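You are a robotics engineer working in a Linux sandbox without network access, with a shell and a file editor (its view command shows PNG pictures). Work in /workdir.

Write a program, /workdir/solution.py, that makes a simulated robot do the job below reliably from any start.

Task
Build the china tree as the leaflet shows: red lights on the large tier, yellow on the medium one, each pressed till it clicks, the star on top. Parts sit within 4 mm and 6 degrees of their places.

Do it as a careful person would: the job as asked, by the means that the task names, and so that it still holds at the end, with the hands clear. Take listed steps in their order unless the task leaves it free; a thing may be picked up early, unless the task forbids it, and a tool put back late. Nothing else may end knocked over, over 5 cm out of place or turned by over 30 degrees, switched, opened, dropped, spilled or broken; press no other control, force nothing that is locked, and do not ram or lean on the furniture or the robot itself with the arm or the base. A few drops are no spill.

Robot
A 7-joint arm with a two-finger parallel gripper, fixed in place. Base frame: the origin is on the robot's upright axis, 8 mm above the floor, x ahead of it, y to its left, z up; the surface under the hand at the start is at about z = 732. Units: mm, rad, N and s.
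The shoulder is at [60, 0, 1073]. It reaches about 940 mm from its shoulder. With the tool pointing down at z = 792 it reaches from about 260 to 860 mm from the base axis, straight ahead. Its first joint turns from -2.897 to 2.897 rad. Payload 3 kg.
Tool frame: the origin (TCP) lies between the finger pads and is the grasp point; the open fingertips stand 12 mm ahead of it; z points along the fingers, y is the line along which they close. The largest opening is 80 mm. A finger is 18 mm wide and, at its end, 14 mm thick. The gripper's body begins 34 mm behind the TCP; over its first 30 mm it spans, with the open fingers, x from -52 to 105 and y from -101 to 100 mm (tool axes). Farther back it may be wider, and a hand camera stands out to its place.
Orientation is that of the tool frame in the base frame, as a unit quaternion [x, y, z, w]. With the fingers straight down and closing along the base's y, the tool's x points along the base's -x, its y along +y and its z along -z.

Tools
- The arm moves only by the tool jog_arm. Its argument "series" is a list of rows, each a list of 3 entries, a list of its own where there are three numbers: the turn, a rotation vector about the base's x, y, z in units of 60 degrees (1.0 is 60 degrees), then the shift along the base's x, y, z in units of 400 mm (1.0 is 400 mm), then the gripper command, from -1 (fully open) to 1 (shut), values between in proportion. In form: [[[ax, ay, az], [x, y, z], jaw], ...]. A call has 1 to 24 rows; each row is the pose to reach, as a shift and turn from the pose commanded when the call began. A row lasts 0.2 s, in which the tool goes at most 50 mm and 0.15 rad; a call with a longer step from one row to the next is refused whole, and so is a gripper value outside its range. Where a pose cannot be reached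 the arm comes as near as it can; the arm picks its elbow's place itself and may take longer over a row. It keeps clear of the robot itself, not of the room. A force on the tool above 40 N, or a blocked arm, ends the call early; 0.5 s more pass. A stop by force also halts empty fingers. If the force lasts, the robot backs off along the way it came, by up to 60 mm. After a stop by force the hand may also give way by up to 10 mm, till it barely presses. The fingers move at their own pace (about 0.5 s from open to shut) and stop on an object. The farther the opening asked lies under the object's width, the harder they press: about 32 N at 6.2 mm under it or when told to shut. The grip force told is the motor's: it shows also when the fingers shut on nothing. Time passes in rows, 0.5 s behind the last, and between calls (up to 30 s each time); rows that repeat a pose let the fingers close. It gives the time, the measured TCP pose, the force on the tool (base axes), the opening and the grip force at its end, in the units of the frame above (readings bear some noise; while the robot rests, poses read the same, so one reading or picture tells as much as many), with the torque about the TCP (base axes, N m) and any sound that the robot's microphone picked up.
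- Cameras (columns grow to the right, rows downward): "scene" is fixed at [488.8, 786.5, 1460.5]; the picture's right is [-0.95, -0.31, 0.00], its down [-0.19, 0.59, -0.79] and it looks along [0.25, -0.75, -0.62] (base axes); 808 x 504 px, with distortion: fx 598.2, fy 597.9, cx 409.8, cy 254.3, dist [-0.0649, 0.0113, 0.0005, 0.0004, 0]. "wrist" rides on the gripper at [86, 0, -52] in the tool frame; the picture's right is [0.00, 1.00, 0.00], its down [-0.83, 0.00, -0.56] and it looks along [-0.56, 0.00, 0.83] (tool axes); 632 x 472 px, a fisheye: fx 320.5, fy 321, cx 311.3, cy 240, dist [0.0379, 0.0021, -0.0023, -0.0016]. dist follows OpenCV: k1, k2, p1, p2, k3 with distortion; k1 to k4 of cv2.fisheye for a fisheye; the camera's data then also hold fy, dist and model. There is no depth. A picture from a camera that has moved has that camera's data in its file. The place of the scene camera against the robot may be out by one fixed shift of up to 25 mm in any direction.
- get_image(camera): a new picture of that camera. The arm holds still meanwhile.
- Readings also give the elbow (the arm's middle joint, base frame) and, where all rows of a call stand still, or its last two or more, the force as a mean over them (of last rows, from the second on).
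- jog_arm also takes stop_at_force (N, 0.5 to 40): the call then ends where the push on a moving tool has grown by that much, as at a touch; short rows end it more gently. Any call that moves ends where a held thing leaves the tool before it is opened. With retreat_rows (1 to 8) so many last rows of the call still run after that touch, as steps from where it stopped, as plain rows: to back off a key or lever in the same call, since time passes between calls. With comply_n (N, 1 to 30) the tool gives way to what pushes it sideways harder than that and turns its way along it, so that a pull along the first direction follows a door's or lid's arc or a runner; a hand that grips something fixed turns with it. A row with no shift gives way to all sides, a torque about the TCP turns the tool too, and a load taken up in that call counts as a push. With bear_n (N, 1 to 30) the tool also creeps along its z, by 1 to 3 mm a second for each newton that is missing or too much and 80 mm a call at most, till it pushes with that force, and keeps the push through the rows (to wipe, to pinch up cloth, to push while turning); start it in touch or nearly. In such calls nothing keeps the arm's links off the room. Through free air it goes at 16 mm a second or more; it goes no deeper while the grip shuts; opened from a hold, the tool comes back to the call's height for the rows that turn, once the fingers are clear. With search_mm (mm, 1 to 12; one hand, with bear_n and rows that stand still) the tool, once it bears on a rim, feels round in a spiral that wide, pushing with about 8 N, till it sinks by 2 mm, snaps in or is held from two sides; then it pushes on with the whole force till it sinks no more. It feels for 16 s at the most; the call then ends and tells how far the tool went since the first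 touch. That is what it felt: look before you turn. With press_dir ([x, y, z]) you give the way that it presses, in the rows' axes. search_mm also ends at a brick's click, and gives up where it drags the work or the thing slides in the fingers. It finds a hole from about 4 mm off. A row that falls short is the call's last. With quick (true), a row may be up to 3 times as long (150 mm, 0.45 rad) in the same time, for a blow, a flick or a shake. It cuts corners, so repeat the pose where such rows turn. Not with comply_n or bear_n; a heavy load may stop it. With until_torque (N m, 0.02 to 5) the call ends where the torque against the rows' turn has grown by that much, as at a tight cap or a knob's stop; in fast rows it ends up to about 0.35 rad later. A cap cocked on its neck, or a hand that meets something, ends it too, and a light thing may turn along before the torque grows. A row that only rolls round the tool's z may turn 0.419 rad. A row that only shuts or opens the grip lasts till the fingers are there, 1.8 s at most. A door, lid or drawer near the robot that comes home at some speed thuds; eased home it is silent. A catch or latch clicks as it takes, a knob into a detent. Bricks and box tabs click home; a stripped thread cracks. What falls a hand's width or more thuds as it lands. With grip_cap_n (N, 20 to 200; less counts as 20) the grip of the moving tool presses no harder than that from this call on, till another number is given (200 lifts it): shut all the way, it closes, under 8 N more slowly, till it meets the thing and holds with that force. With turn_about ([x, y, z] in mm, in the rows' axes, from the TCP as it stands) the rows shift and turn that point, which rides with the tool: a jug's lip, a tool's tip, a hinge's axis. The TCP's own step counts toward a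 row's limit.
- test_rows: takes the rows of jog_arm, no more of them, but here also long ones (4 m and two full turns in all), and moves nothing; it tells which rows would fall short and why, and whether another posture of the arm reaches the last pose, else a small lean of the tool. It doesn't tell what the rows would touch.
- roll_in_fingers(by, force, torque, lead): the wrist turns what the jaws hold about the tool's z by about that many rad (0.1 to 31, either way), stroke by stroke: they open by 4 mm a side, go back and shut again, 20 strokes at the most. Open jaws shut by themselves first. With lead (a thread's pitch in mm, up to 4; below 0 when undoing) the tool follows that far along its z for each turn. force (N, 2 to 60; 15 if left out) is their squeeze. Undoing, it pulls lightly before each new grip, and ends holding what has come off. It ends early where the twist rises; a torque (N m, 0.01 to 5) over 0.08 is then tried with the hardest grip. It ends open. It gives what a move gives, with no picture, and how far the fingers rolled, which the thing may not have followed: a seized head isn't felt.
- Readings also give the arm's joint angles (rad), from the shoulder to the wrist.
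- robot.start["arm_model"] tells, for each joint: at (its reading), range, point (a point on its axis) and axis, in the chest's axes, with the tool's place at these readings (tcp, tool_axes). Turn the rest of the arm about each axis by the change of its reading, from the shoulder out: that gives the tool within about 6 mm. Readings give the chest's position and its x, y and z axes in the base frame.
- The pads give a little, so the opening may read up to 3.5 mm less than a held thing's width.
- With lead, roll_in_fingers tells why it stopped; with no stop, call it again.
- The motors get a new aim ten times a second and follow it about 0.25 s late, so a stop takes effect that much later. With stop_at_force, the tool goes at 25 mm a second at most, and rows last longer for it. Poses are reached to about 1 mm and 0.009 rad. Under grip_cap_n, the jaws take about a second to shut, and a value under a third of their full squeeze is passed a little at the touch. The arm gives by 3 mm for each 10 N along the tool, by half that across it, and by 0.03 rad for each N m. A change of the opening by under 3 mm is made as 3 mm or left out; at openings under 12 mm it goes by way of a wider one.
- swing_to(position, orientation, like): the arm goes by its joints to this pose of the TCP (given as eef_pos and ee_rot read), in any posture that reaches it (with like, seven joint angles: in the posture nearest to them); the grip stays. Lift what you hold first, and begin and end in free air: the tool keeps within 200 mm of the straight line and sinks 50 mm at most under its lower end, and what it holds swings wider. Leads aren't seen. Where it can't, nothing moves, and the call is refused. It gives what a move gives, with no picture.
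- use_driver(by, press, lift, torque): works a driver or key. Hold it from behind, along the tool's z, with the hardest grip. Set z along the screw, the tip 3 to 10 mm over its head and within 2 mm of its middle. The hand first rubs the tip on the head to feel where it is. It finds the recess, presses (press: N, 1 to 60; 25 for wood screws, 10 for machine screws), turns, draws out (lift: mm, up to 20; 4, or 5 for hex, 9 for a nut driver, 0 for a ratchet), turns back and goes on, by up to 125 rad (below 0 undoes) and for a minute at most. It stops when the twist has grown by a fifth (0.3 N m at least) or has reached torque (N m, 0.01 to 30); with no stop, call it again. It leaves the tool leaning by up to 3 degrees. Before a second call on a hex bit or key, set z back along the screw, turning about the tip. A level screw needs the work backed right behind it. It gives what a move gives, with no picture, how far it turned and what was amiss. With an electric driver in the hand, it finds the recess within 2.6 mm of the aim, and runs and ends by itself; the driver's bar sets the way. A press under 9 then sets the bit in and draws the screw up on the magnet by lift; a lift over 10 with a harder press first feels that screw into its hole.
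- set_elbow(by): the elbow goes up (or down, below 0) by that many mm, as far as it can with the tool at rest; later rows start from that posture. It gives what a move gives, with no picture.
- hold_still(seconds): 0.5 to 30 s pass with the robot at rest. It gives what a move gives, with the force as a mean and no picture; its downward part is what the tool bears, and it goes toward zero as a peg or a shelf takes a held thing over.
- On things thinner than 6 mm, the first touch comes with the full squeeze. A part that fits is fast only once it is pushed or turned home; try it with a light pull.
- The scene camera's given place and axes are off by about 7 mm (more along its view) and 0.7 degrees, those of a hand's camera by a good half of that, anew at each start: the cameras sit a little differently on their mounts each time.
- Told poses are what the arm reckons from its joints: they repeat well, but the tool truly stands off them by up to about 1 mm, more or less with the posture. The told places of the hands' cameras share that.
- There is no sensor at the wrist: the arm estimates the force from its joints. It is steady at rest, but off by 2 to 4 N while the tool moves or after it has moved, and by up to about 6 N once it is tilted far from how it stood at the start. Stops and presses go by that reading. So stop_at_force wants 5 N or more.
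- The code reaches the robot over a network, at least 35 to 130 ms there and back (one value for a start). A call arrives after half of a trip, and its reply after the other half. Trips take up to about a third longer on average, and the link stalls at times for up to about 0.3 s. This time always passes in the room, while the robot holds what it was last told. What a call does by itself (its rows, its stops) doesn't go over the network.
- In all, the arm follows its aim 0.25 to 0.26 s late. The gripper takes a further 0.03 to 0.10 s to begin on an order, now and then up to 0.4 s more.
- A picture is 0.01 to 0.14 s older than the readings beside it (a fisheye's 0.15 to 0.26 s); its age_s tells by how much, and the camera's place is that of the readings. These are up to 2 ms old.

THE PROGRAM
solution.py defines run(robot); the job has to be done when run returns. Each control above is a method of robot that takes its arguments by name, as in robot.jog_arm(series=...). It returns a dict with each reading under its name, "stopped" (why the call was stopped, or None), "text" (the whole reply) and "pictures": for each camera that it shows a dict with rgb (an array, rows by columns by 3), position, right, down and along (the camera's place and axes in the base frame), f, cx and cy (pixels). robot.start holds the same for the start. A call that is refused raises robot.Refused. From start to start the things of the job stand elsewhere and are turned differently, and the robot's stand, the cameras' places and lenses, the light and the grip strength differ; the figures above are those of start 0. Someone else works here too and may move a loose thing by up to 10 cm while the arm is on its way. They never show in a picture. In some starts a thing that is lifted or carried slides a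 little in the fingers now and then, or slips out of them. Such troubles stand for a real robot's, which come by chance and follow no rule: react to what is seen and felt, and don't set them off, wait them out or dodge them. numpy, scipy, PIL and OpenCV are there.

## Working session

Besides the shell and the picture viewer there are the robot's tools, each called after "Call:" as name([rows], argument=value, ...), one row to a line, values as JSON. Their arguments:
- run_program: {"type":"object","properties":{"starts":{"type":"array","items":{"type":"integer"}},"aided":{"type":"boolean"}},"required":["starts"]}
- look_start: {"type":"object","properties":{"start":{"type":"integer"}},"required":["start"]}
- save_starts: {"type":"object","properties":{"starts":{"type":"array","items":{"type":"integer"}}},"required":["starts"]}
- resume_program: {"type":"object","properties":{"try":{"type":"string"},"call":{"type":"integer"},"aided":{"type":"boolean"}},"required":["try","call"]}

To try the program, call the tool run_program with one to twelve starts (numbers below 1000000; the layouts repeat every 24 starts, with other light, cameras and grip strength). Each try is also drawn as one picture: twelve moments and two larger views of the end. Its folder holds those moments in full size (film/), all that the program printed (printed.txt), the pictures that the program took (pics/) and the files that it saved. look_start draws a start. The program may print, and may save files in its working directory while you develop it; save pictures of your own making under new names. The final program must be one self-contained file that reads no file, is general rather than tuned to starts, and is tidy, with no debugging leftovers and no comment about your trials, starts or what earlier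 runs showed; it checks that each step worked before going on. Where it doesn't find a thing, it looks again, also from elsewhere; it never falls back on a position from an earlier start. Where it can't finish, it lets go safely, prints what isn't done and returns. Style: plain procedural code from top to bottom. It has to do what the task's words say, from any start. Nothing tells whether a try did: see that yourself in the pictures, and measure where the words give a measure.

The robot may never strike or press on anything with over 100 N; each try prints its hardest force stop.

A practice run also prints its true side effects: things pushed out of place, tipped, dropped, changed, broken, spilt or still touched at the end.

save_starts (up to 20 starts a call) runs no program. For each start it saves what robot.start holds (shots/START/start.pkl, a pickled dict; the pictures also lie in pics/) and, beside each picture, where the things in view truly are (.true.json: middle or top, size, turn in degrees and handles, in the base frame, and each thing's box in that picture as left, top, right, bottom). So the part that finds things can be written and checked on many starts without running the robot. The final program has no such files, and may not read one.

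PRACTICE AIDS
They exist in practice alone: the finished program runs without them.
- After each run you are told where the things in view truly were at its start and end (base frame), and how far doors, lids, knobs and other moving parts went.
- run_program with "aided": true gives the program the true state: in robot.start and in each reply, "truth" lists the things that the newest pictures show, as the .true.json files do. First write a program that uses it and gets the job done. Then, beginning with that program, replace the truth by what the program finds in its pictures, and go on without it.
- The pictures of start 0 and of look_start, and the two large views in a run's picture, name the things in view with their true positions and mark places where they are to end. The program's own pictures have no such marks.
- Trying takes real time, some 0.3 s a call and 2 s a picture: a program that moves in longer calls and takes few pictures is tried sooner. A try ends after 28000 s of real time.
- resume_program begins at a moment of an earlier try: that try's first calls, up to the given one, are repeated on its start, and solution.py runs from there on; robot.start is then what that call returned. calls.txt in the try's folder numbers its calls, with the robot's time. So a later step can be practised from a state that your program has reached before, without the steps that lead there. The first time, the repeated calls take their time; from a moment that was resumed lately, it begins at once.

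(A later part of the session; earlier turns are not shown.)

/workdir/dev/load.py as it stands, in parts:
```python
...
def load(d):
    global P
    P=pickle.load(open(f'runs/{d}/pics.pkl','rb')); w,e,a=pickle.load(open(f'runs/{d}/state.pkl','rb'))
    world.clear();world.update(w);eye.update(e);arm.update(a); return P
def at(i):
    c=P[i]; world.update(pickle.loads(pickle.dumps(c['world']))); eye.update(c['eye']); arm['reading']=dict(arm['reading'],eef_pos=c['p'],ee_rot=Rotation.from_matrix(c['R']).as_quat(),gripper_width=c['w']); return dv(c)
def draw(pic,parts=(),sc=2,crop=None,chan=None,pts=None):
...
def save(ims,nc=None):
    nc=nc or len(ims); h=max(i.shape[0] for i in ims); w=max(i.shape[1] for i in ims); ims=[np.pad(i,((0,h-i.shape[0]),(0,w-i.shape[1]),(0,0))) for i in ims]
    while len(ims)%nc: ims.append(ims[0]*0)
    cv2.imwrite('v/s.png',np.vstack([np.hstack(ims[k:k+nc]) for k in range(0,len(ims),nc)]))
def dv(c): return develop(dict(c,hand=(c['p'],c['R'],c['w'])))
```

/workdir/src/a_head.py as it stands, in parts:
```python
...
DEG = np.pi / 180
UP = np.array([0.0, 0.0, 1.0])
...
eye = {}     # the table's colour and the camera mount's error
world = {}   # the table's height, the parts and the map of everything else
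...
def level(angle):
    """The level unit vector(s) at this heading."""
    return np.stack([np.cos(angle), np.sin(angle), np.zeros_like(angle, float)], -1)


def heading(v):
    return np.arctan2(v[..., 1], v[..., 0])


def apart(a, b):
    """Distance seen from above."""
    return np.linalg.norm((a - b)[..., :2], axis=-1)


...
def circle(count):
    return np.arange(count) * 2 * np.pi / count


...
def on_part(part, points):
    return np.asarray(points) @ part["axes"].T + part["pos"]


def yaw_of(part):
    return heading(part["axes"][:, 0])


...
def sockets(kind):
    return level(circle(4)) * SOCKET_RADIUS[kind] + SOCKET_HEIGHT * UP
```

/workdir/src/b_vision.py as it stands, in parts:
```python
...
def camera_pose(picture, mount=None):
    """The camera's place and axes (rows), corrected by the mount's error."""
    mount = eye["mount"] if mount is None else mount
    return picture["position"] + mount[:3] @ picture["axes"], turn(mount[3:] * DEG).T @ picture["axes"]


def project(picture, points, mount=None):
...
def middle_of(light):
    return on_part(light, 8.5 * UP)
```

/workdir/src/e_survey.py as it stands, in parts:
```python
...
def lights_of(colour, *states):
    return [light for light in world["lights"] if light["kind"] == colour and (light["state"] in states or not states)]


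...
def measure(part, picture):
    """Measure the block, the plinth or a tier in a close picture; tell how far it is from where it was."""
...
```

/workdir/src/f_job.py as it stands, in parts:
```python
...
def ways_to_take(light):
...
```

View /workdir/v/s.png

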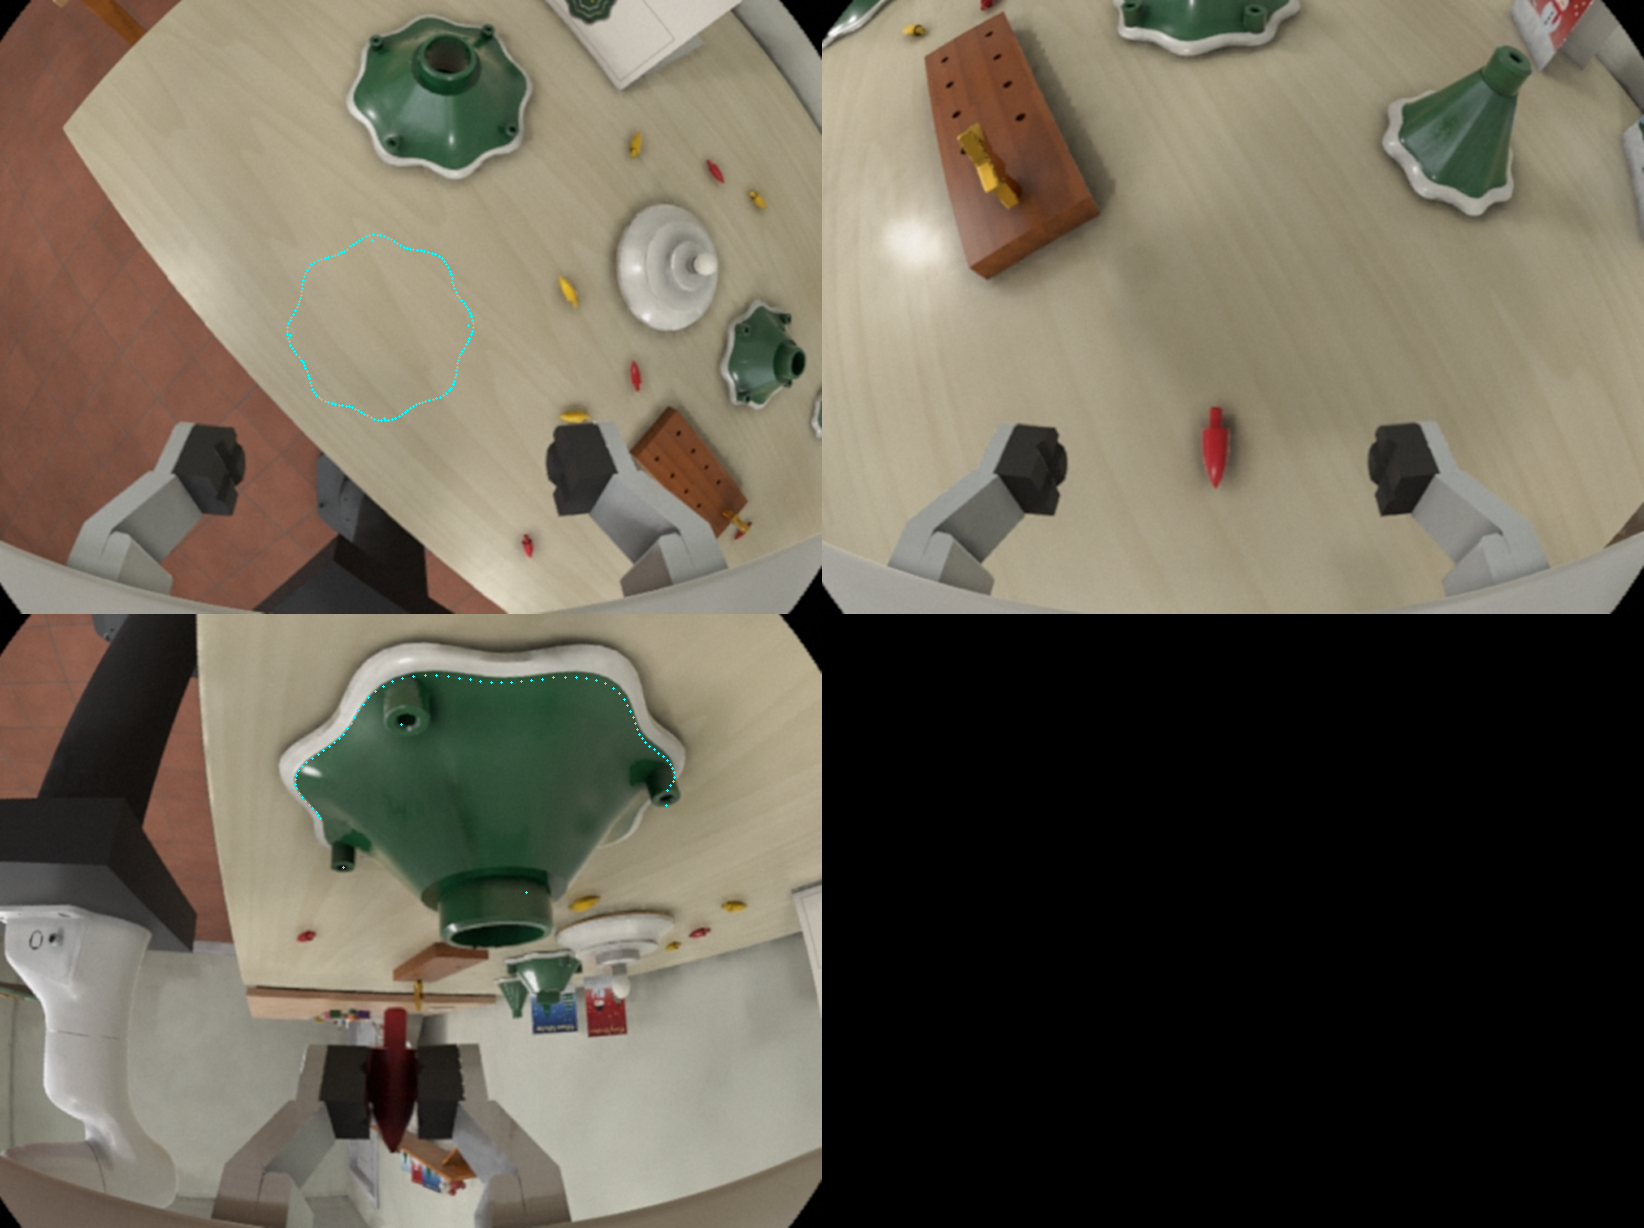

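```bash
cd /workdir && grep -h -e 'measure large' runs/034_start22/log.txt | sed 's/  */ /g' | cut -c1-150 | head -8; grep -h -e 'measure large' runs/034_start23/log.txt runs/034_start20/log.txt| sed 's/  */ /g' | cut -c1-150 | head -12; grep -h -e 'measure block' -e feel_down runs/034_start22/log.txt | head -6; tail -1 runs/034_start22/log.txt; cat > /tmp/a.py <<'E'
exec(open('dev/load.py').read())
load('034_start22')
ims=[]
for i in (10,15,16):
    p=at(i); print(P[i]['tag'])
    t=world['large']; measure(t,p); u=project(p,t['pos']+30*UP); print(t['pos'],yaw_of(t)/DEG,u,[x for x in P[i]['truth'] if 'large' in x['name']])
    ims.append(draw(p,[t],2,crop=(120,0,580,300),pts=on_part(t,(sockets('large')[:,None]+3*level(circle(8))).reshape(-1,3))))
save(ims,2)
E
python /tmp/a.py
```

```text
 39 measure large@[651.7 488.9 743.5]/8.5/0.5 -> 7.87 q0.81 true[ 0.5 -0.1 0.5] y141.0 t0
 82 measure large@[414.1 365.9 744.2]/46.4/0.0 -> 2.74 q0.77 true[ 0.9 -1.9 -0.2] y178.0 t0
 251 measure large@[414.4 365.4 744.2]/46.1/0.0 -> 9.77 q0.74 true[ 1.6 -1.4 -0.2] y178.0 t0
 254 measure large@[414.7 365.6 744.2]/46.3/0.0 -> 0.53 q0.74 true[ 1.3 -1.6 -0.2] y178.0 t0
 431 measure large@[414.4 365.3 744.2]/46.2/0.0 -> 11.33 q0.76 true[ 1.6 -1.3 -0.2] y178.0 t0
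 434 measure large@[414.6 365.6 744.2]/46.3/0.0 -> 0.46 q0.77 true[ 1.4 -1.6 -0.2] y178.0 t0
 611 measure large@[414.6 364.9 744.2]/45.3/0.0 -> 8.58 q0.70 true[ 1.4 -0.9 -0.2] y178.0 t0
 614 measure large@[414.3 365.7 744.2]/46.3/0.0 -> 1.66 q0.77 true[ 1.7 -1.7 -0.2] y178.0 t0
 39 measure large@[177.2 687.8 731.5]/22.9/0.2 -> 7.10 q0.89 true[-1.1 0.1 0.5] y-22.0 t0
 61 measure large@[126.5 506.9 731.8]/-7.5/0.0 -> 1.09 q0.93 true[-1.5 0.1 0.2] y-52.0 t0
 89 measure large@[126.4 505.6 731.8]/-6.6/0.0 -> 1.92 q0.96 true[-0.4 1.4 0.2] y-51.0 t0
 127 measure large@[126. 503.3 731.2]/-6.6/0.1 -> 2.37 q0.92 true[-1.1 0.7 0.8] y-51.0 t0
 138 measure large@[126. 503. 731.2]/-7.0/0.1 -> 0.62 q1.00 true[-1.1 1.1 0.8] y-51.0 t0
 185 measure large@[125.3 500.9 731.2]/-7.0/0.1 -> 2.23 q1.00 true[-0.3 0.1 0.8] y-52.0 t0
 235 measure large@[125.8 500.1 731.1]/-7.9/0.3 -> 1.69 q0.89 true[-0.8 1.1 0.9] y-52.0 t0
 249 measure large@[509.4 568.6 765.1]/6.5/0.2 -> 0.78 q0.91 true[-0.4 0.6 0.9] y-38.0 t0
 252 measure large@[509.4 568.2 765.3]/6.5/0.3 -> 0.43 q0.86 true[-0.3 0.7 0.7] y-38.0 t0
 264 measure large@[510.3 569.2 765.4]/6.6/0.3 -> 1.44 q0.86 true[-1.4 0.7 0.6] y-38.0 t0
 275 measure large@[509.5 569.1 765.3]/6.7/0.2 -> 0.83 q0.90 true[-0.6 0.8 0.7] y-38.0 t0
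 278 measure large@[509.8 569. 765.4]/6.7/0.1 -> 0.36 q0.89 true[-0.9 0.9 0.6] y-38.0 t0
  21   measure block@[541.4 -66.2 745.8]/-90.1/0.0 -> 5.06 q1.00 true[-3.4 -0.8 -1.8] y-90.0 t0
  25   feel_down 723.06 0 -> 33.44 
  30   measure block@[541.7 -64.2 745. ]/-90.0/0.0 -> 2.00 q1.00 true[-3.7 -2.8 -1. ] y-90.0 t0
  33   measure block@[538.2 -69.  744.3]/-90.0/0.0 -> 5.91 q1.00 true[-0.2  2.  -0.3] y-90.0 t0
  36   measure block@[534.7 -63.8 744.8]/-90.1/0.0 -> 6.20 q1.00 true[ 3.3 -3.2 -0.8] y-90.0 t0
  41   feel_down 816.49 0 -> 0.11 
 758 end 652.2087416648865 25.334710123 [-1.1  1.   1.9 -0.2  1.4 -1.5]
c39
[651.67 488.88 743.49] 8.499012244765517 [312.54 189.91] [{'name': 'large tree tier', 'centre': [652.0, 489.0, 783.0], 'size': [210.0, 210.0, 78.0], 'yaw': 141.0, 'tilt': 0, 'foot_top_z': [744.0, 822.0]}]
c82
[414.06 365.95 744.2 ] 46.37169408931711 [376.26 177.48] [{'name': 'large tree tier', 'centre': [415.0, 364.0, 783.0], 'size': [210.0, 210.0, 78.0], 'yaw': 178.0, 'tilt': 0, 'foot_top_z': [744.0, 822.0]}]
c91Traceback (most recent call last):
  File "/tmp/a.py", line 6, in <module>
    t=world['large']; measure(t,p); u=project(p,t['pos']+30*UP); print(t['pos'],yaw_of(t)/DEG,u,[x for x in P[i]['truth'] if 'large' in x['name']])
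                      ~~~~~~~^^^^^
  File "<string>", line 96, in measure
Trouble: the large part is not where it was
```

View /workdir/v/s.png

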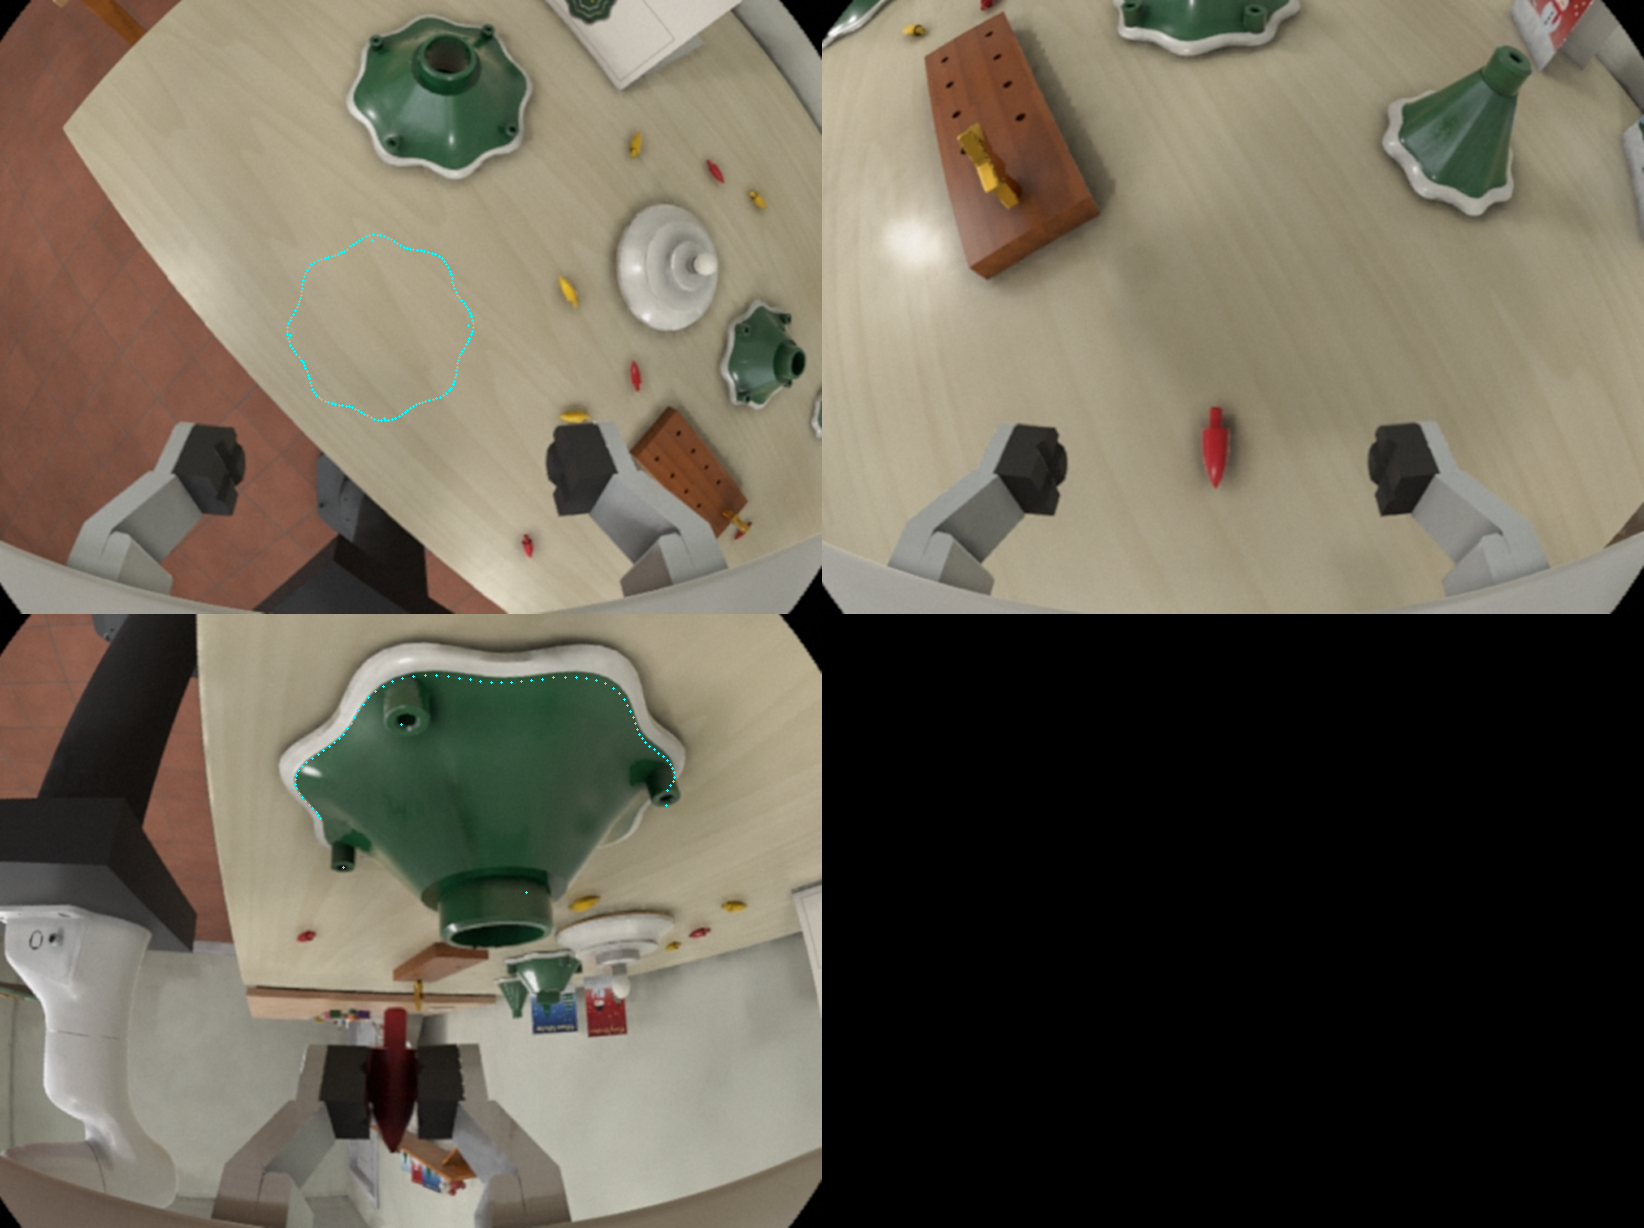

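```bash
cd /workdir && for d in runs/03[2-4]*; do echo -n "$(basename $d) $(tail -1 $d/log.txt | sed 's/.*\[/[/') misses:$(grep -c ' push -[0-9.]*/[-0-9]* -[0-9.]*/[-0-9]* -[0-9.]*/[-0-9]* -' $d/log.txt) "; grep -e 'measure large' -e 'measure medium' $d/log.txt | python3 -c "
import sys,re,numpy as np
e=[]
for l in sys.stdin:
    m=re.search(r'\]/([-0-9.]+)/.* y([-0-9.]+) ',l)
    if m: e.append((float(m[2])-float(m[1])+22.5)%45-22.5)
print(round(np.median(e),1) if e else '')"; done | sed 's/  */ /g'
```

```text
032_start12 [-0.1 -1.1 -1.7 -0.3 0.3 0.2] misses:0 0.0
032_start15 [-2.7 -1.6 -6.4 -0.5 0.2 -0.2] misses:0 -0.6
032_start16 [-0.3 -0.6 6.3 -0.1 0.2 0.1] misses:0 0.0
032_start2 [-2.4 -2.6 -1.8 0.2 -0.2 -0.1] misses:0 0.5
032_start4 [ 0.4 1.6 0.8 -0. -0.5 -0. ] misses:0 0.0
032_start7 [ 1.8 -2.2 0.1 0. 0.3 0.3] misses:0 0.1
032_start8 [-6.7 -1.2 7.1 0.1 0.6 -0.1] misses:0 -0.5
032_start9 [ 1.2 -0. 10.7 -0.6 0.2 -0.1] misses:0 0.1
033_start10 [ 1.5 -0.2 2.9 -0. 0.2 0.3] misses:0 0.2
033_start11 [-4.6 -3.4 -4.7 -0.5 -0.2 -0. ] misses:0 -0.2
033_start12 [ 0. -1. -1.8 -0.2 0.3 0.2] misses:0 0.0
033_start13 [-0.3 -2.2 -0.9 -0.3 -0.2 -0.3] misses:9 0.2
033_start14 [-0.6 -2.8 1.6 -0.3 0.1 0.3] misses:0 0.5
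033_start16 [-0.2 -0.6 6.2 -0.2 0.1 0.1] misses:0 -0.1
033_start17 [-2.7 1.6 -2.4 0.3 0.5 0.1] misses:0 0.1
033_start18 [ -1.6 -5.8 -10.5 0.4 0.8 0.2] misses:0 0.3
033_start19 [ 4. -2.1 1.9 0.1 -0.6 0.9] misses:0 1.1
033_start8 [-6.6 -1.9 7.4 -0.1 0.5 0.3] misses:0 0.0
034_start12 [ 0.5 -0.7 -1.8 -0.2 0.1 0.4] misses:0 0.1
034_start18 [ -1.5 -5.5 -10.7 0.5 0.7 0.4] misses:0 0.5
034_start20 [-1.2 -1.9 -2.2 -0.2 0.3 -0.1] misses:0 -0.4
034_start21 [ -0.4 -1.4 -12.4 -0.3 -0.1 0.1] misses:0 0.3
034_start22 [-1.1 1. 1.9 -0.2 1.4 -1.5] misses:58 -3.2
034_start23 [ 2.4 1.9 1.6 -0.2 -0.1 0.1] misses:0 0.5
034_start3 [-1. 0.1 8.4 -0.1 -0.1 0.1] misses:0 -0.2
034_start8 [-6.1 -1.6 7.2 -0. 0.3 0.2] misses:0 0.1
```

```bash
cd /workdir && grep -B4 ' push -[0-9.]*/[-0-9]* -[0-9.]*/[-0-9]* -[0-9.]*/[-0-9]* -' runs/033_start13/log.txt | grep -v -e ' pic ' -e feel_down | sed 's/  */ /g' | cut -c1-150 | head -24; echo; grep -e 'measure plinth' -e 'place_pl' -e '~~' -e 'plinth' runs/034_start12/log.txt | sed 's/  */ /g' | cut -c1-170 | head -20
```

```text
 173 measure large@[ 43.2 523. 740.8]/2.5/0.0 -> 1.03 q0.95 true[-0.2 -1. -0.8] y-132.0 t0
 173 check_held red@[ 38.7 612.4 864.7]/-124.8/0.3 -> 1.19 q0.40 true[-1.7 -3.4 -0.2] y101.0 t0
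 180 * None [45.1, 619.5, 789.6] [-0.5, -4.8, 11.2] 10.9 red783/1
 181 push -0.3/-2 -0.3/1 -0.3/3 -0.2/8 -0.2/11 
--
 205 check_held red@[ 38.4 610.1 801. ]/-124.8/0.3 -> 1.12 q0.40 true[-1.4 -3. -1.5] y103.0 t23
 207 push -25.5/-2 
 212 push -0.8/1 -0.8/4 -0.7/8 -0.7/10 
--
 225 check_held red@[ 36.7 608.1 800.9]/-124.8/0.3 -> 1.08 q0.31 true[-1.7 -3.1 -1.4] y105.0 t28
 227 push -25.9/-0 
 233 push -0.8/-2 -0.8/2 -0.7/7 -0.4/8 0.7/10 
 235 check_held red@[ 37.7 612.3 801.6]/-124.8/0.3 -> 1.60 q0.31 true[-1.6 -3.2 -3.1] y106.0 t35
 237 push -25.8/-3 
 242 push -0.8/-2 -0.8/2 -0.7/6 -0.4/8 
--
 256 check_held red@[ 40.3 610.8 804.4]/-124.8/0.3 -> 4.14 q0.31 true[-2.3 -3.7 -6.9] y116.0 t55
 258 push -25.3/-3 
 263 push -0.7/-0 -0.7/4 -0.1/7 -0.1/10 
--
 276 check_held red@[ 40.3 612.1 801.8]/-124.8/0.3 -> 2.14 q0.37 true[ -1.3 -4. -10.3] y123.0 t65
 278 push -24.9/-1 
 283 push -0.6/-0 -0.6/4 -0.6/7 -0.5/10 
 285 check_held red@[ 39.1 612.2 800.1]/-124.8/0.2 -> 0.19 q0.34 true[ -2.1 -4.2 -10.6] y123.0 t65

 253 clear_round_plinth 
 304 place_plinth 
 309 measure plinth@[776.1 291.6 738.5]/0.0/0.0 -> 88.83 q0.64 true[-0.1 0.4 0. ] y-92.0 t0
 312 measure plinth@[775.4 292.3 738.5]/0.0/0.0 -> 0.97 q0.87 true[ 0.6 -0.3 0. ] y-92.0 t0
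 315 grasp plinth@[775.4 292.3 738.5]/0.0/0.0 [775.4 292.3 813.2] 40 20 -> True 
 323 measure plinth@[738.3 274.9 738.8]/-0.0/0.0 -> 0.56 q1.00 true[ 0.7 0.1 -0.3] y-93.0 t0
 359 ~~ moved jog_arm large [739.0, 275.0, 811.0] [ 0. -3. 4.] -1.0 5 tcp [714.0, 212.1, 839.9] 37.8
 359 ~~ moved jog_arm red tr [772.0, 358.0, 810.0] [ 1. -4. 12.] -1.0 5 tcp [714.0, 212.1, 839.9] 37.8
 359 ~~ moved jog_arm red tr [657.0, 309.0, 805.0] [ 0. -2. 5.] 0.0 5 tcp [714.0, 212.1, 839.9] 37.8
 360 ~~ moved jog_arm large [739.0, 272.0, 815.0] [ 0. 3. -4.] 0.0 0 tcp [715.7, 217.7, 842.9] 38.4
 360 ~~ moved jog_arm red tr [773.0, 354.0, 822.0] [ 1. 3. -12.] 1.0 0 tcp [715.7, 217.7, 842.9] 38.4
 360 ~~ moved jog_arm red tr [705.0, 188.0, 806.0] [0. 4. 4.] 0.0 6 tcp [715.7, 217.7, 842.9] 38.4
 360 ~~ moved jog_arm red tr [657.0, 307.0, 810.0] [ 0. 3. -5.] 0.0 0 tcp [715.7, 217.7, 842.9] 38.4
```

```bash
cd /workdir && grep -n -e clear_round -e '== step' runs/034_start21/log.txt; awk '/clear_round/{f=1} f' runs/034_start21/log.txt | grep -v -e travel -e ' pic ' -e find_l -e put_away -e feel_down -e 'measure large' -e '\* ' -e press_home| sed 's/  */ /g' | cut -c1-170 | head -50
```

```text
1:   0 == step 1 finding the parts
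35:  36 == step 2 the large tier with the red lights
182: 247 clear_round_plinth 
213: 281 clear_round_plinth 
269: 354 == step 3 the medium tier with the yellow lights
 247 clear_round_plinth 
 247 move_aside yellow@[226.3 522.9 753.8]/-168.0/90.0
 251 approach yellow@[227.1 521.4 753.8]/-168.0/90.0 -> True q1.00 true[ 0.2 0.3 -0.8] y-168.0 t90
 255 grasp yellow@[227.1 521.4 753.8]/-168.0/90.0 [220.3 520. 759.9] 24 12.40 -> True 
 255 lay_down yellow@[227.1 521.6 753.7]/-168.0/90.0
 258 ~~ in hand jog_arm yellow [31.9 -1.2 41.1] 1.0 90 0.0
 258 survey 
 278 inspect large@[ 54.2 527. 747.1]/90.4/0.2
 281 clear_round_plinth 
 281 place_plinth 
 284 measure plinth@[362.9 597.2 747.6]/0.0/0.0 -> 2.52 q1.00 true[ 0.1 -0.2 -0.1] y-38.0 t0
 284 is_seated large -> False 
 284 seat_tier large@[ 54.3 526. 747. ]/89.7/0.2
 287 measure plinth@[362.7 597. 747.6]/0.0/0.0 -> 0.25 q1.00 true[ 0.3 0. -0.1] y-38.0 t0
 293 grasp large@[ 54.5 526.2 746.9]/89.6/0.1 [ 54.7 526.4 819.9] 73 53 -> True 
 297 fit large@[362.3 597.2 852.6]/17.9/0.3 q0.91 true[-0.1 -0.3 -0.6] y-27.0 t0 
 299 peck [363.6 597.2 854.6] 53.00 -> None 
 304 is_seated large -> True 
 349 inspect large@[363.3 598. 781.3]/17.7/0.1
 354 is_seated large -> True 
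 354 == step 3 the medium tier with the yellow lights
 354 bring_to_hand medium@[566. 544.9 747.6]/50.0/0.0
 357 measure medium@[565.6 544.8 747.2]/50.7/0.1 -> 0.89 q0.84 true[-0.5 -0.8 -0.2] y-39.0 t0
 360 grasp medium@[565.6 544.8 747.2]/50.7/0.1 [565.6 544.8 816.2] 59 39 -> True 
 367 take_lying yellow@[450.3 312.6 753.8]/-160.0/90.0
 371 approach yellow@[451. 311.1 753.8]/-160.0/90.0 -> True q0.84 true[-0. -0.2 -0.8] y-160.0 t90
 375 grasp yellow@[451. 311.1 753.8]/-160.0/90.0 [438.8 306.6 762.4] 22 12.40 -> True 
 375 start_in_socket yellow@[450.8 311.6 753.6]/-160.0/90.0 medium@[105. 505.9 747.6]/84.9/0.0
 380 measure medium@[105.2 507. 747.6]/87.0/0.0 -> 2.23 q0.79 true[-0.2 -1. -0.6] y-2.0 t0
 380 check_held yellow@[ 43.9 511. 871.6]/-35.1/0.3 -> None q0.79 true[ 1.2 -1.1 -1.1] y118.0 t5
 390 push -0.3/4 0.9/4 1.9/7 3.7/7 4.1/8 4.8/10 4.7/4 
 391 stem_showing yellow@[ 42.9 508.3 776.9]/-35.0/0.4 -> 5.50 q0.79 true[ 0.2 -1.4 -0.4] y119.0 t1
 393 take_lying yellow@[435.5 215. 753.8]/116.0/90.0
 399 approach yellow@[437. 213.5 753.8]/116.0/90.0 -> True q0.79 true[-0.3 -0.2 -0.8] y116.0 t90
 403 grasp yellow@[437. 213.5 753.8]/116.0/90.0 [431.3 225.2 762.4] 22 12.40 -> True 
 403 start_in_socket yellow@[437.3 213.7 753.4]/116.0/90.0 medium@[105.2 507. 747.6]/87.0/0.0
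 407 measure medium@[104.8 505.2 747.6]/88.2/0.0 -> 2.43 q0.74 true[ 0.2 0.8 -0.6] y-1.0 t0
 407 check_held yellow@[101.2 445.2 872.5]/117.0/0.3 -> None q0.74 true[ 0.8 -0.2 -1. ] y-63.0 t0
 416 push 0.3/1 1.3/2 2.2/3 3.7/3 4.6/4 4.5/1 
 417 stem_showing yellow@[102.5 440.8 777.1]/117.0/0.3 -> 5.50 q0.74 true[ 0.5 0.1 -0.6] y-65.0 t1
 419 take_lying yellow@[629.5 159.2 753.8]/-88.0/90.0
 419 move_aside yellow@[629.5 159.2 753.8]/-88.0/90.0
 425 approach yellow@[631.6 158.4 753.8]/-92.0/90.0 -> True q0.74 true[-0.3 0.1 -0.8] y1.0 t90
 429 grasp yellow@[631.6 158.4 753.8]/-92.0/90.0 [631.3 151.4 759.9] 24 12.40 -> True 
 429 lay_down yellow@[631.7 158.4 753.7]/-92.0/90.0
 441 approach yellow@[625.9 187.5 753.8]/-60.0/90.0 -> True q0.74 true[-0.2 0.9 -0.8] y30.0 t90
 445 grasp yellow@[625.9 187.5 753.8]/-60.0/90.0 [632.4 176.2 762.4] 22 12.40 -> True 
 445 start_in_socket yellow@[625.9 187.5 753.7]/-60.0/90.0 medium@[104.8 505.2 747.6]/88.2/0.0
 450 measure medium@[104.9 503.7 747.6]/87.7/0.0 -> 1.80 q0.86 true[ 0.1 -0.7 -0.6] y-2.0 t0
 450 check_held yellow@[106.9 567.2 872.9]/-92.0/0.1 -> None q0.86 true[ 0. -0.2 -1.4] y-77.0 t0
```

```bash
cd /workdir && ./lg 034_start12 350 364; grep -e ' pic ' -e find_loose runs/034_start21/log.txt | awk '$1>=255 && $1<=284' | tr '\n' ';'; cat > /tmp/a.py <<'E'
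exec(open('dev/load.py').read())
load('034_start21')
i=[k for k,c in enumerate(P) if c['tag']=='c284'][0]
p=at(i)
for l in lights_of('yellow'): print(l['state'],middle_of(l),heading(l['axes'][:,2])/DEG,apart(middle_of(l),world['plinth']['pos']),len(ways_to_take(l)))
print([ (t['centre'],t['tilt']) for t in P[i]['truth'] if 'yellow' in t['name']])
save([draw(p,[],1),draw(dv(P[i-4]),[],1)])
E
python /tmp/a.py
```

```text
 355 measure large@[739.2 275.4 772.2]/-22.8/0.2 -> 0.36 q0.87 true[-0.4 -0.3 -0.2] y23.0 t0
 357 feel_down 843.29 4 -> 0.31 
 358 * None [715.1, 217.5, 842.7] [-2.3, 0.0, 13.2] 38.2 lar811/0 red810/8
 359 * None [714.0, 212.1, 839.9] [-4.2, -6.8, 22.0] 37.8 lar815/5 red806/12
 359 ~~ moved jog_arm large [739.0, 275.0, 811.0] [ 0. -3. 4.] -1.0 5 tcp [714.0, 212.1, 839.9] 37.8
 359 ~~ moved jog_arm red tr [772.0, 358.0, 810.0] [ 1. -4. 12.] -1.0 5 tcp [714.0, 212.1, 839.9] 37.8
 359 ~~ moved jog_arm red tr [657.0, 309.0, 805.0] [ 0. -2. 5.] 0.0 5 tcp [714.0, 212.1, 839.9] 37.8
 360 * None [715.7, 217.7, 842.9] [-0.5, -1.1, 14.9] 38.4 lar811/0 red810/6
 360 ~~ moved jog_arm large [739.0, 272.0, 815.0] [ 0. 3. -4.] 0.0 0 tcp [715.7, 217.7, 842.9] 38.4
 360 ~~ moved jog_arm red tr [773.0, 354.0, 822.0] [ 1. 3. -12.] 1.0 0 tcp [715.7, 217.7, 842.9] 38.4
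 360 ~~ moved jog_arm red tr [705.0, 188.0, 806.0] [0. 4. 4.] 0.0 6 tcp [715.7, 217.7, 842.9] 38.4
 360 ~~ moved jog_arm red tr [657.0, 307.0, 810.0] [ 0. 3. -5.] 0.0 0 tcp [715.7, 217.7, 842.9] 38.4
 361 * snap [714.4, 214.1, 838.6] [-1.7, -1.5, 24.3] 37.8 lar813/3 red804/6
 363 inspect large@[739.2 275.4 772.2]/-22.8/0.2
 263  pic 42; 266  pic 43; 269  pic 44; 272  pic 45; 275  pic 46; 278  pic 47; 281   pic 48; 281  find_loose_lights <6> -> [] ; 284  pic 49;loose [442.28 309.67 753.8 ] -160.00000000000003 295.78814208821825 252
loose [629.78 150.67 753.8 ] -87.99999999999999 517.6689337791095 674
loose [431.78 222.67 753.8 ] 116.00000000000001 378.3650684193772 581
loose [269.03 415.42 753.8 ] 15.999999999999996 203.0892660876 718
[([433.0, 221.0, 753.0], 90), ([271.0, 414.0, 753.0], 90), ([443.0, 308.0, 753.0], 90), ([631.0, 150.0, 753.0], 90)]
```

View /workdir/v/s.png

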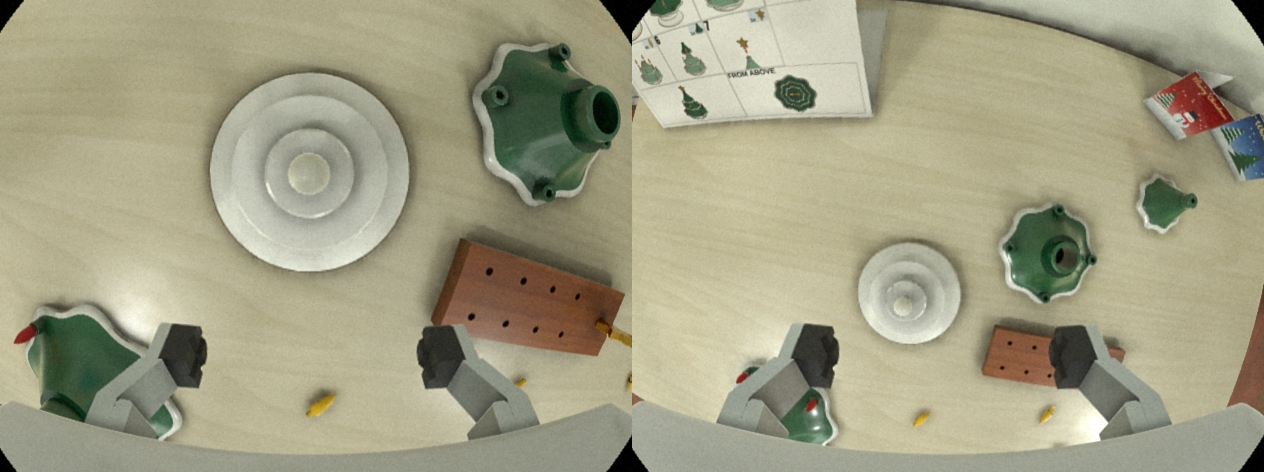

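```bash
cd /workdir && ./lg 034_start21 455 500; cat > /tmp/a.py <<'E'
exec(open('dev/load.py').read())
load('034_start21')
for l in lights_of('yellow','loose'): print(l['state'],middle_of(l),heading(l['axes'][:,2])/DEG,apart(middle_of(l),world['plinth']['pos']),heading(middle_of(l)-world['plinth']['pos'])/DEG,len(ways_to_take(l)))
print(world['table'],world['large']['pos'],yaw_of(world['large'])/DEG)
E
python /tmp/a.py; ls runs/034_start21 runs/034_start21/film
```

```text
 461 push 0.1/5 0.6/5 1.4/7 2.4/8 4.2/8 4.3/10 4.7/11 4.3/4 
 462 stem_showing yellow@[107.6 563.8 777.3]/-92.0/0.0 -> 5.50 q0.86 true[-0.6 0.2 -0.8] y-78.0 t2
 464 take_lying yellow@[260.9 413.1 753.8]/16.0/90.0
 464 move_aside yellow@[260.9 413.1 753.8]/16.0/90.0
 470 approach yellow@[262.4 411.6 753.8]/16.0/90.0 -> True q0.86 true[ 0.5 0.1 -0.8] y16.0 t90
 471 ~~ moved jog_arm yellow [271.0, 414.0, 753.0] [27. 81. 0.] -138.0 90 tcp [268.8, 413.5, 795.5] 24.4
 472 ~~ moved jog_arm yellow [298.0, 495.0, 753.0] [ 9. 14. 0.] 180.0 90 tcp [268.9, 413.3, 759.8] 24.4
 472 feel_down 759.90 3 -> -0.10 
 476 grasp yellow@[262.4 411.6 753.8]/16.0/90.0 [269.1 413.5 759.9] 24 12.40 -> False 
 480 approach yellow@[314.5 503.9 753.8]/148.0/90.0 -> False q0.86 true[-0.3 0.6 -0.8] y58.0 t90
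 480 !! move_aside yellow@[260.9 413.1 753.8]/16.0/90.0 Trouble('no room or reach to take a yellow light')
 480 survey 
 498 inspect medium@[104.9 503.7 747.6]/87.7/0.0
loose [305.03 508.42 753.8 ] 148.0 105.67684999766395 -123.08531297923219 0
747.6 [362.99 598.18 780.83] 17.78166603688777
runs/034_start21:
calls.txt
film
film.png
log.txt
pics
pics.pkl
printed.txt
solution.py
state.pkl
states.pkl

runs/034_start21/film:
00_0s.png
01_36s.png
02_64s.png
03_102s.png
04_147s.png
05_189s.png
06_263s.png
07_328s.png
08_455s.png
09_628s.png
10_701s.png
11_800s.png
```

```bash
cd /workdir && grep -e ' measure ' runs/0[23]*/log.txt | sed 's/  */ /g' | awk '{for(i=1;i<=NF;i++) if($i=="->" && $(i+1)>30) print}' | sed 's/runs.//; s/.log.txt//' | cut -c1-100 | awk '{k=substr($1,5) $4; if(!(k in s)){s[k]=1; print}}' | head -30; echo; grep -h -o "Trouble('the [a-z]* part slipped" runs/0[23]*/log.txt | sort | uniq -c; grep -e '~~ in hand' runs/03*/log.txt | grep -v -e ' red ' -e yellow | sed 's/  */ /g; s/runs.//; s/.log.txt//' | head -20
```

```text
022_start0: 151 measure large@[669.6 248.9 732.3]/55.6/0.2 -> 70.36 q0.95 true[-0.6 1. -0.3] y11.0 t
032_start7: 62 measure large@[424. 398.2 735.1]/55.9/0.0 -> 66.79 q1.00 true[ 0. 1.8 -0.1] y-79.0 t0
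033_start10: 323 measure medium@[564.8 624.1 740.3]/47.8/0.1 -> 54.70 q0.87 true[-0.8 -0.2 0.7] y-42
034_start12: 309 measure plinth@[776.1 291.6 738.5]/0.0/0.0 -> 88.83 q0.64 true[-0.1 0.4 0. ] y-92.0
034_start20: 305 measure medium@[ 797.9 -103.5 746.4]/4.6/0.2 -> 83.89 q0.80 true[-0.8 -0.4 0.6] y-8

      2 Trouble('the large part slipped
      3 Trouble('the medium part slipped
      4 Trouble('the red part slipped
      1 Trouble('the small part slipped
      4 Trouble('the yellow part slipped
030_start0: 10 ~~ in hand jog_arm medium [-2.5 -0.6 78.7] -90.0 0 0.0
030_start0: 79 ~~ in hand jog_arm medium [ 1.9 0.4 72. ] -19.0 0 0.0
032_start15: 323 ~~ in hand jog_arm medium [-1.6 0. 2.3] 156.0 1 38.9
033_start16: 44 ~~ in hand swing_to large [-11.2 12.5 71.5] 177.0 0 0.0
033_start16: 744 ~~ in hand jog_arm small [ 6.7 11.7 90. ] -107.0 0 0.0
033_start17: 546 ~~ in hand jog_arm medium [2.2 0. 0.4] 26.0 3 39.0
```

```bash
cd /workdir && cat > /tmp/a.py <<'E'
exec(open('dev/load.py').read())
load('034_start3')
print([t for t in P[7]['truth'] if 'star' in t['name']], world['table'])
ims=[]
for i in (7,8,9,len(P)-2,len(P)-1):
    p=at(i); eye.update(P[-1]['eye']); s=world['star']
    if i<10: s=P[-2]['world']['star']
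    x,z=np.meshgrid(np.arange(-35,35,.2),np.arange(65,-20,-.2))
    side=np.sign((camera_pose(p)[0]-s['pos'])@s['axes'][:,1])
    u=project(p,on_part(s,np.stack([x,0*x+3.75*side,z],-1))).astype(np.float32)
    im=cv2.remap(p['rgb'][:,:,::-1],u[...,0],u[...,1],cv2.INTER_CUBIC); im[25::50,::5]=255; im[::5,25::50]=255
    if i<10: ims.append(im)
    else: ims.append(draw(p,[],1.4,crop=(190,170,440,472)))
save(ims)
E
python /tmp/a.py
```

```text
[{'name': 'tree star', 'centre': [520.0, 347.0, 774.0], 'size': [49.0, 12.0, 67.0], 'yaw': -40.0, 'tilt': 0, 'foot_top_z': [740.0, 807.0]}] 733.5
```

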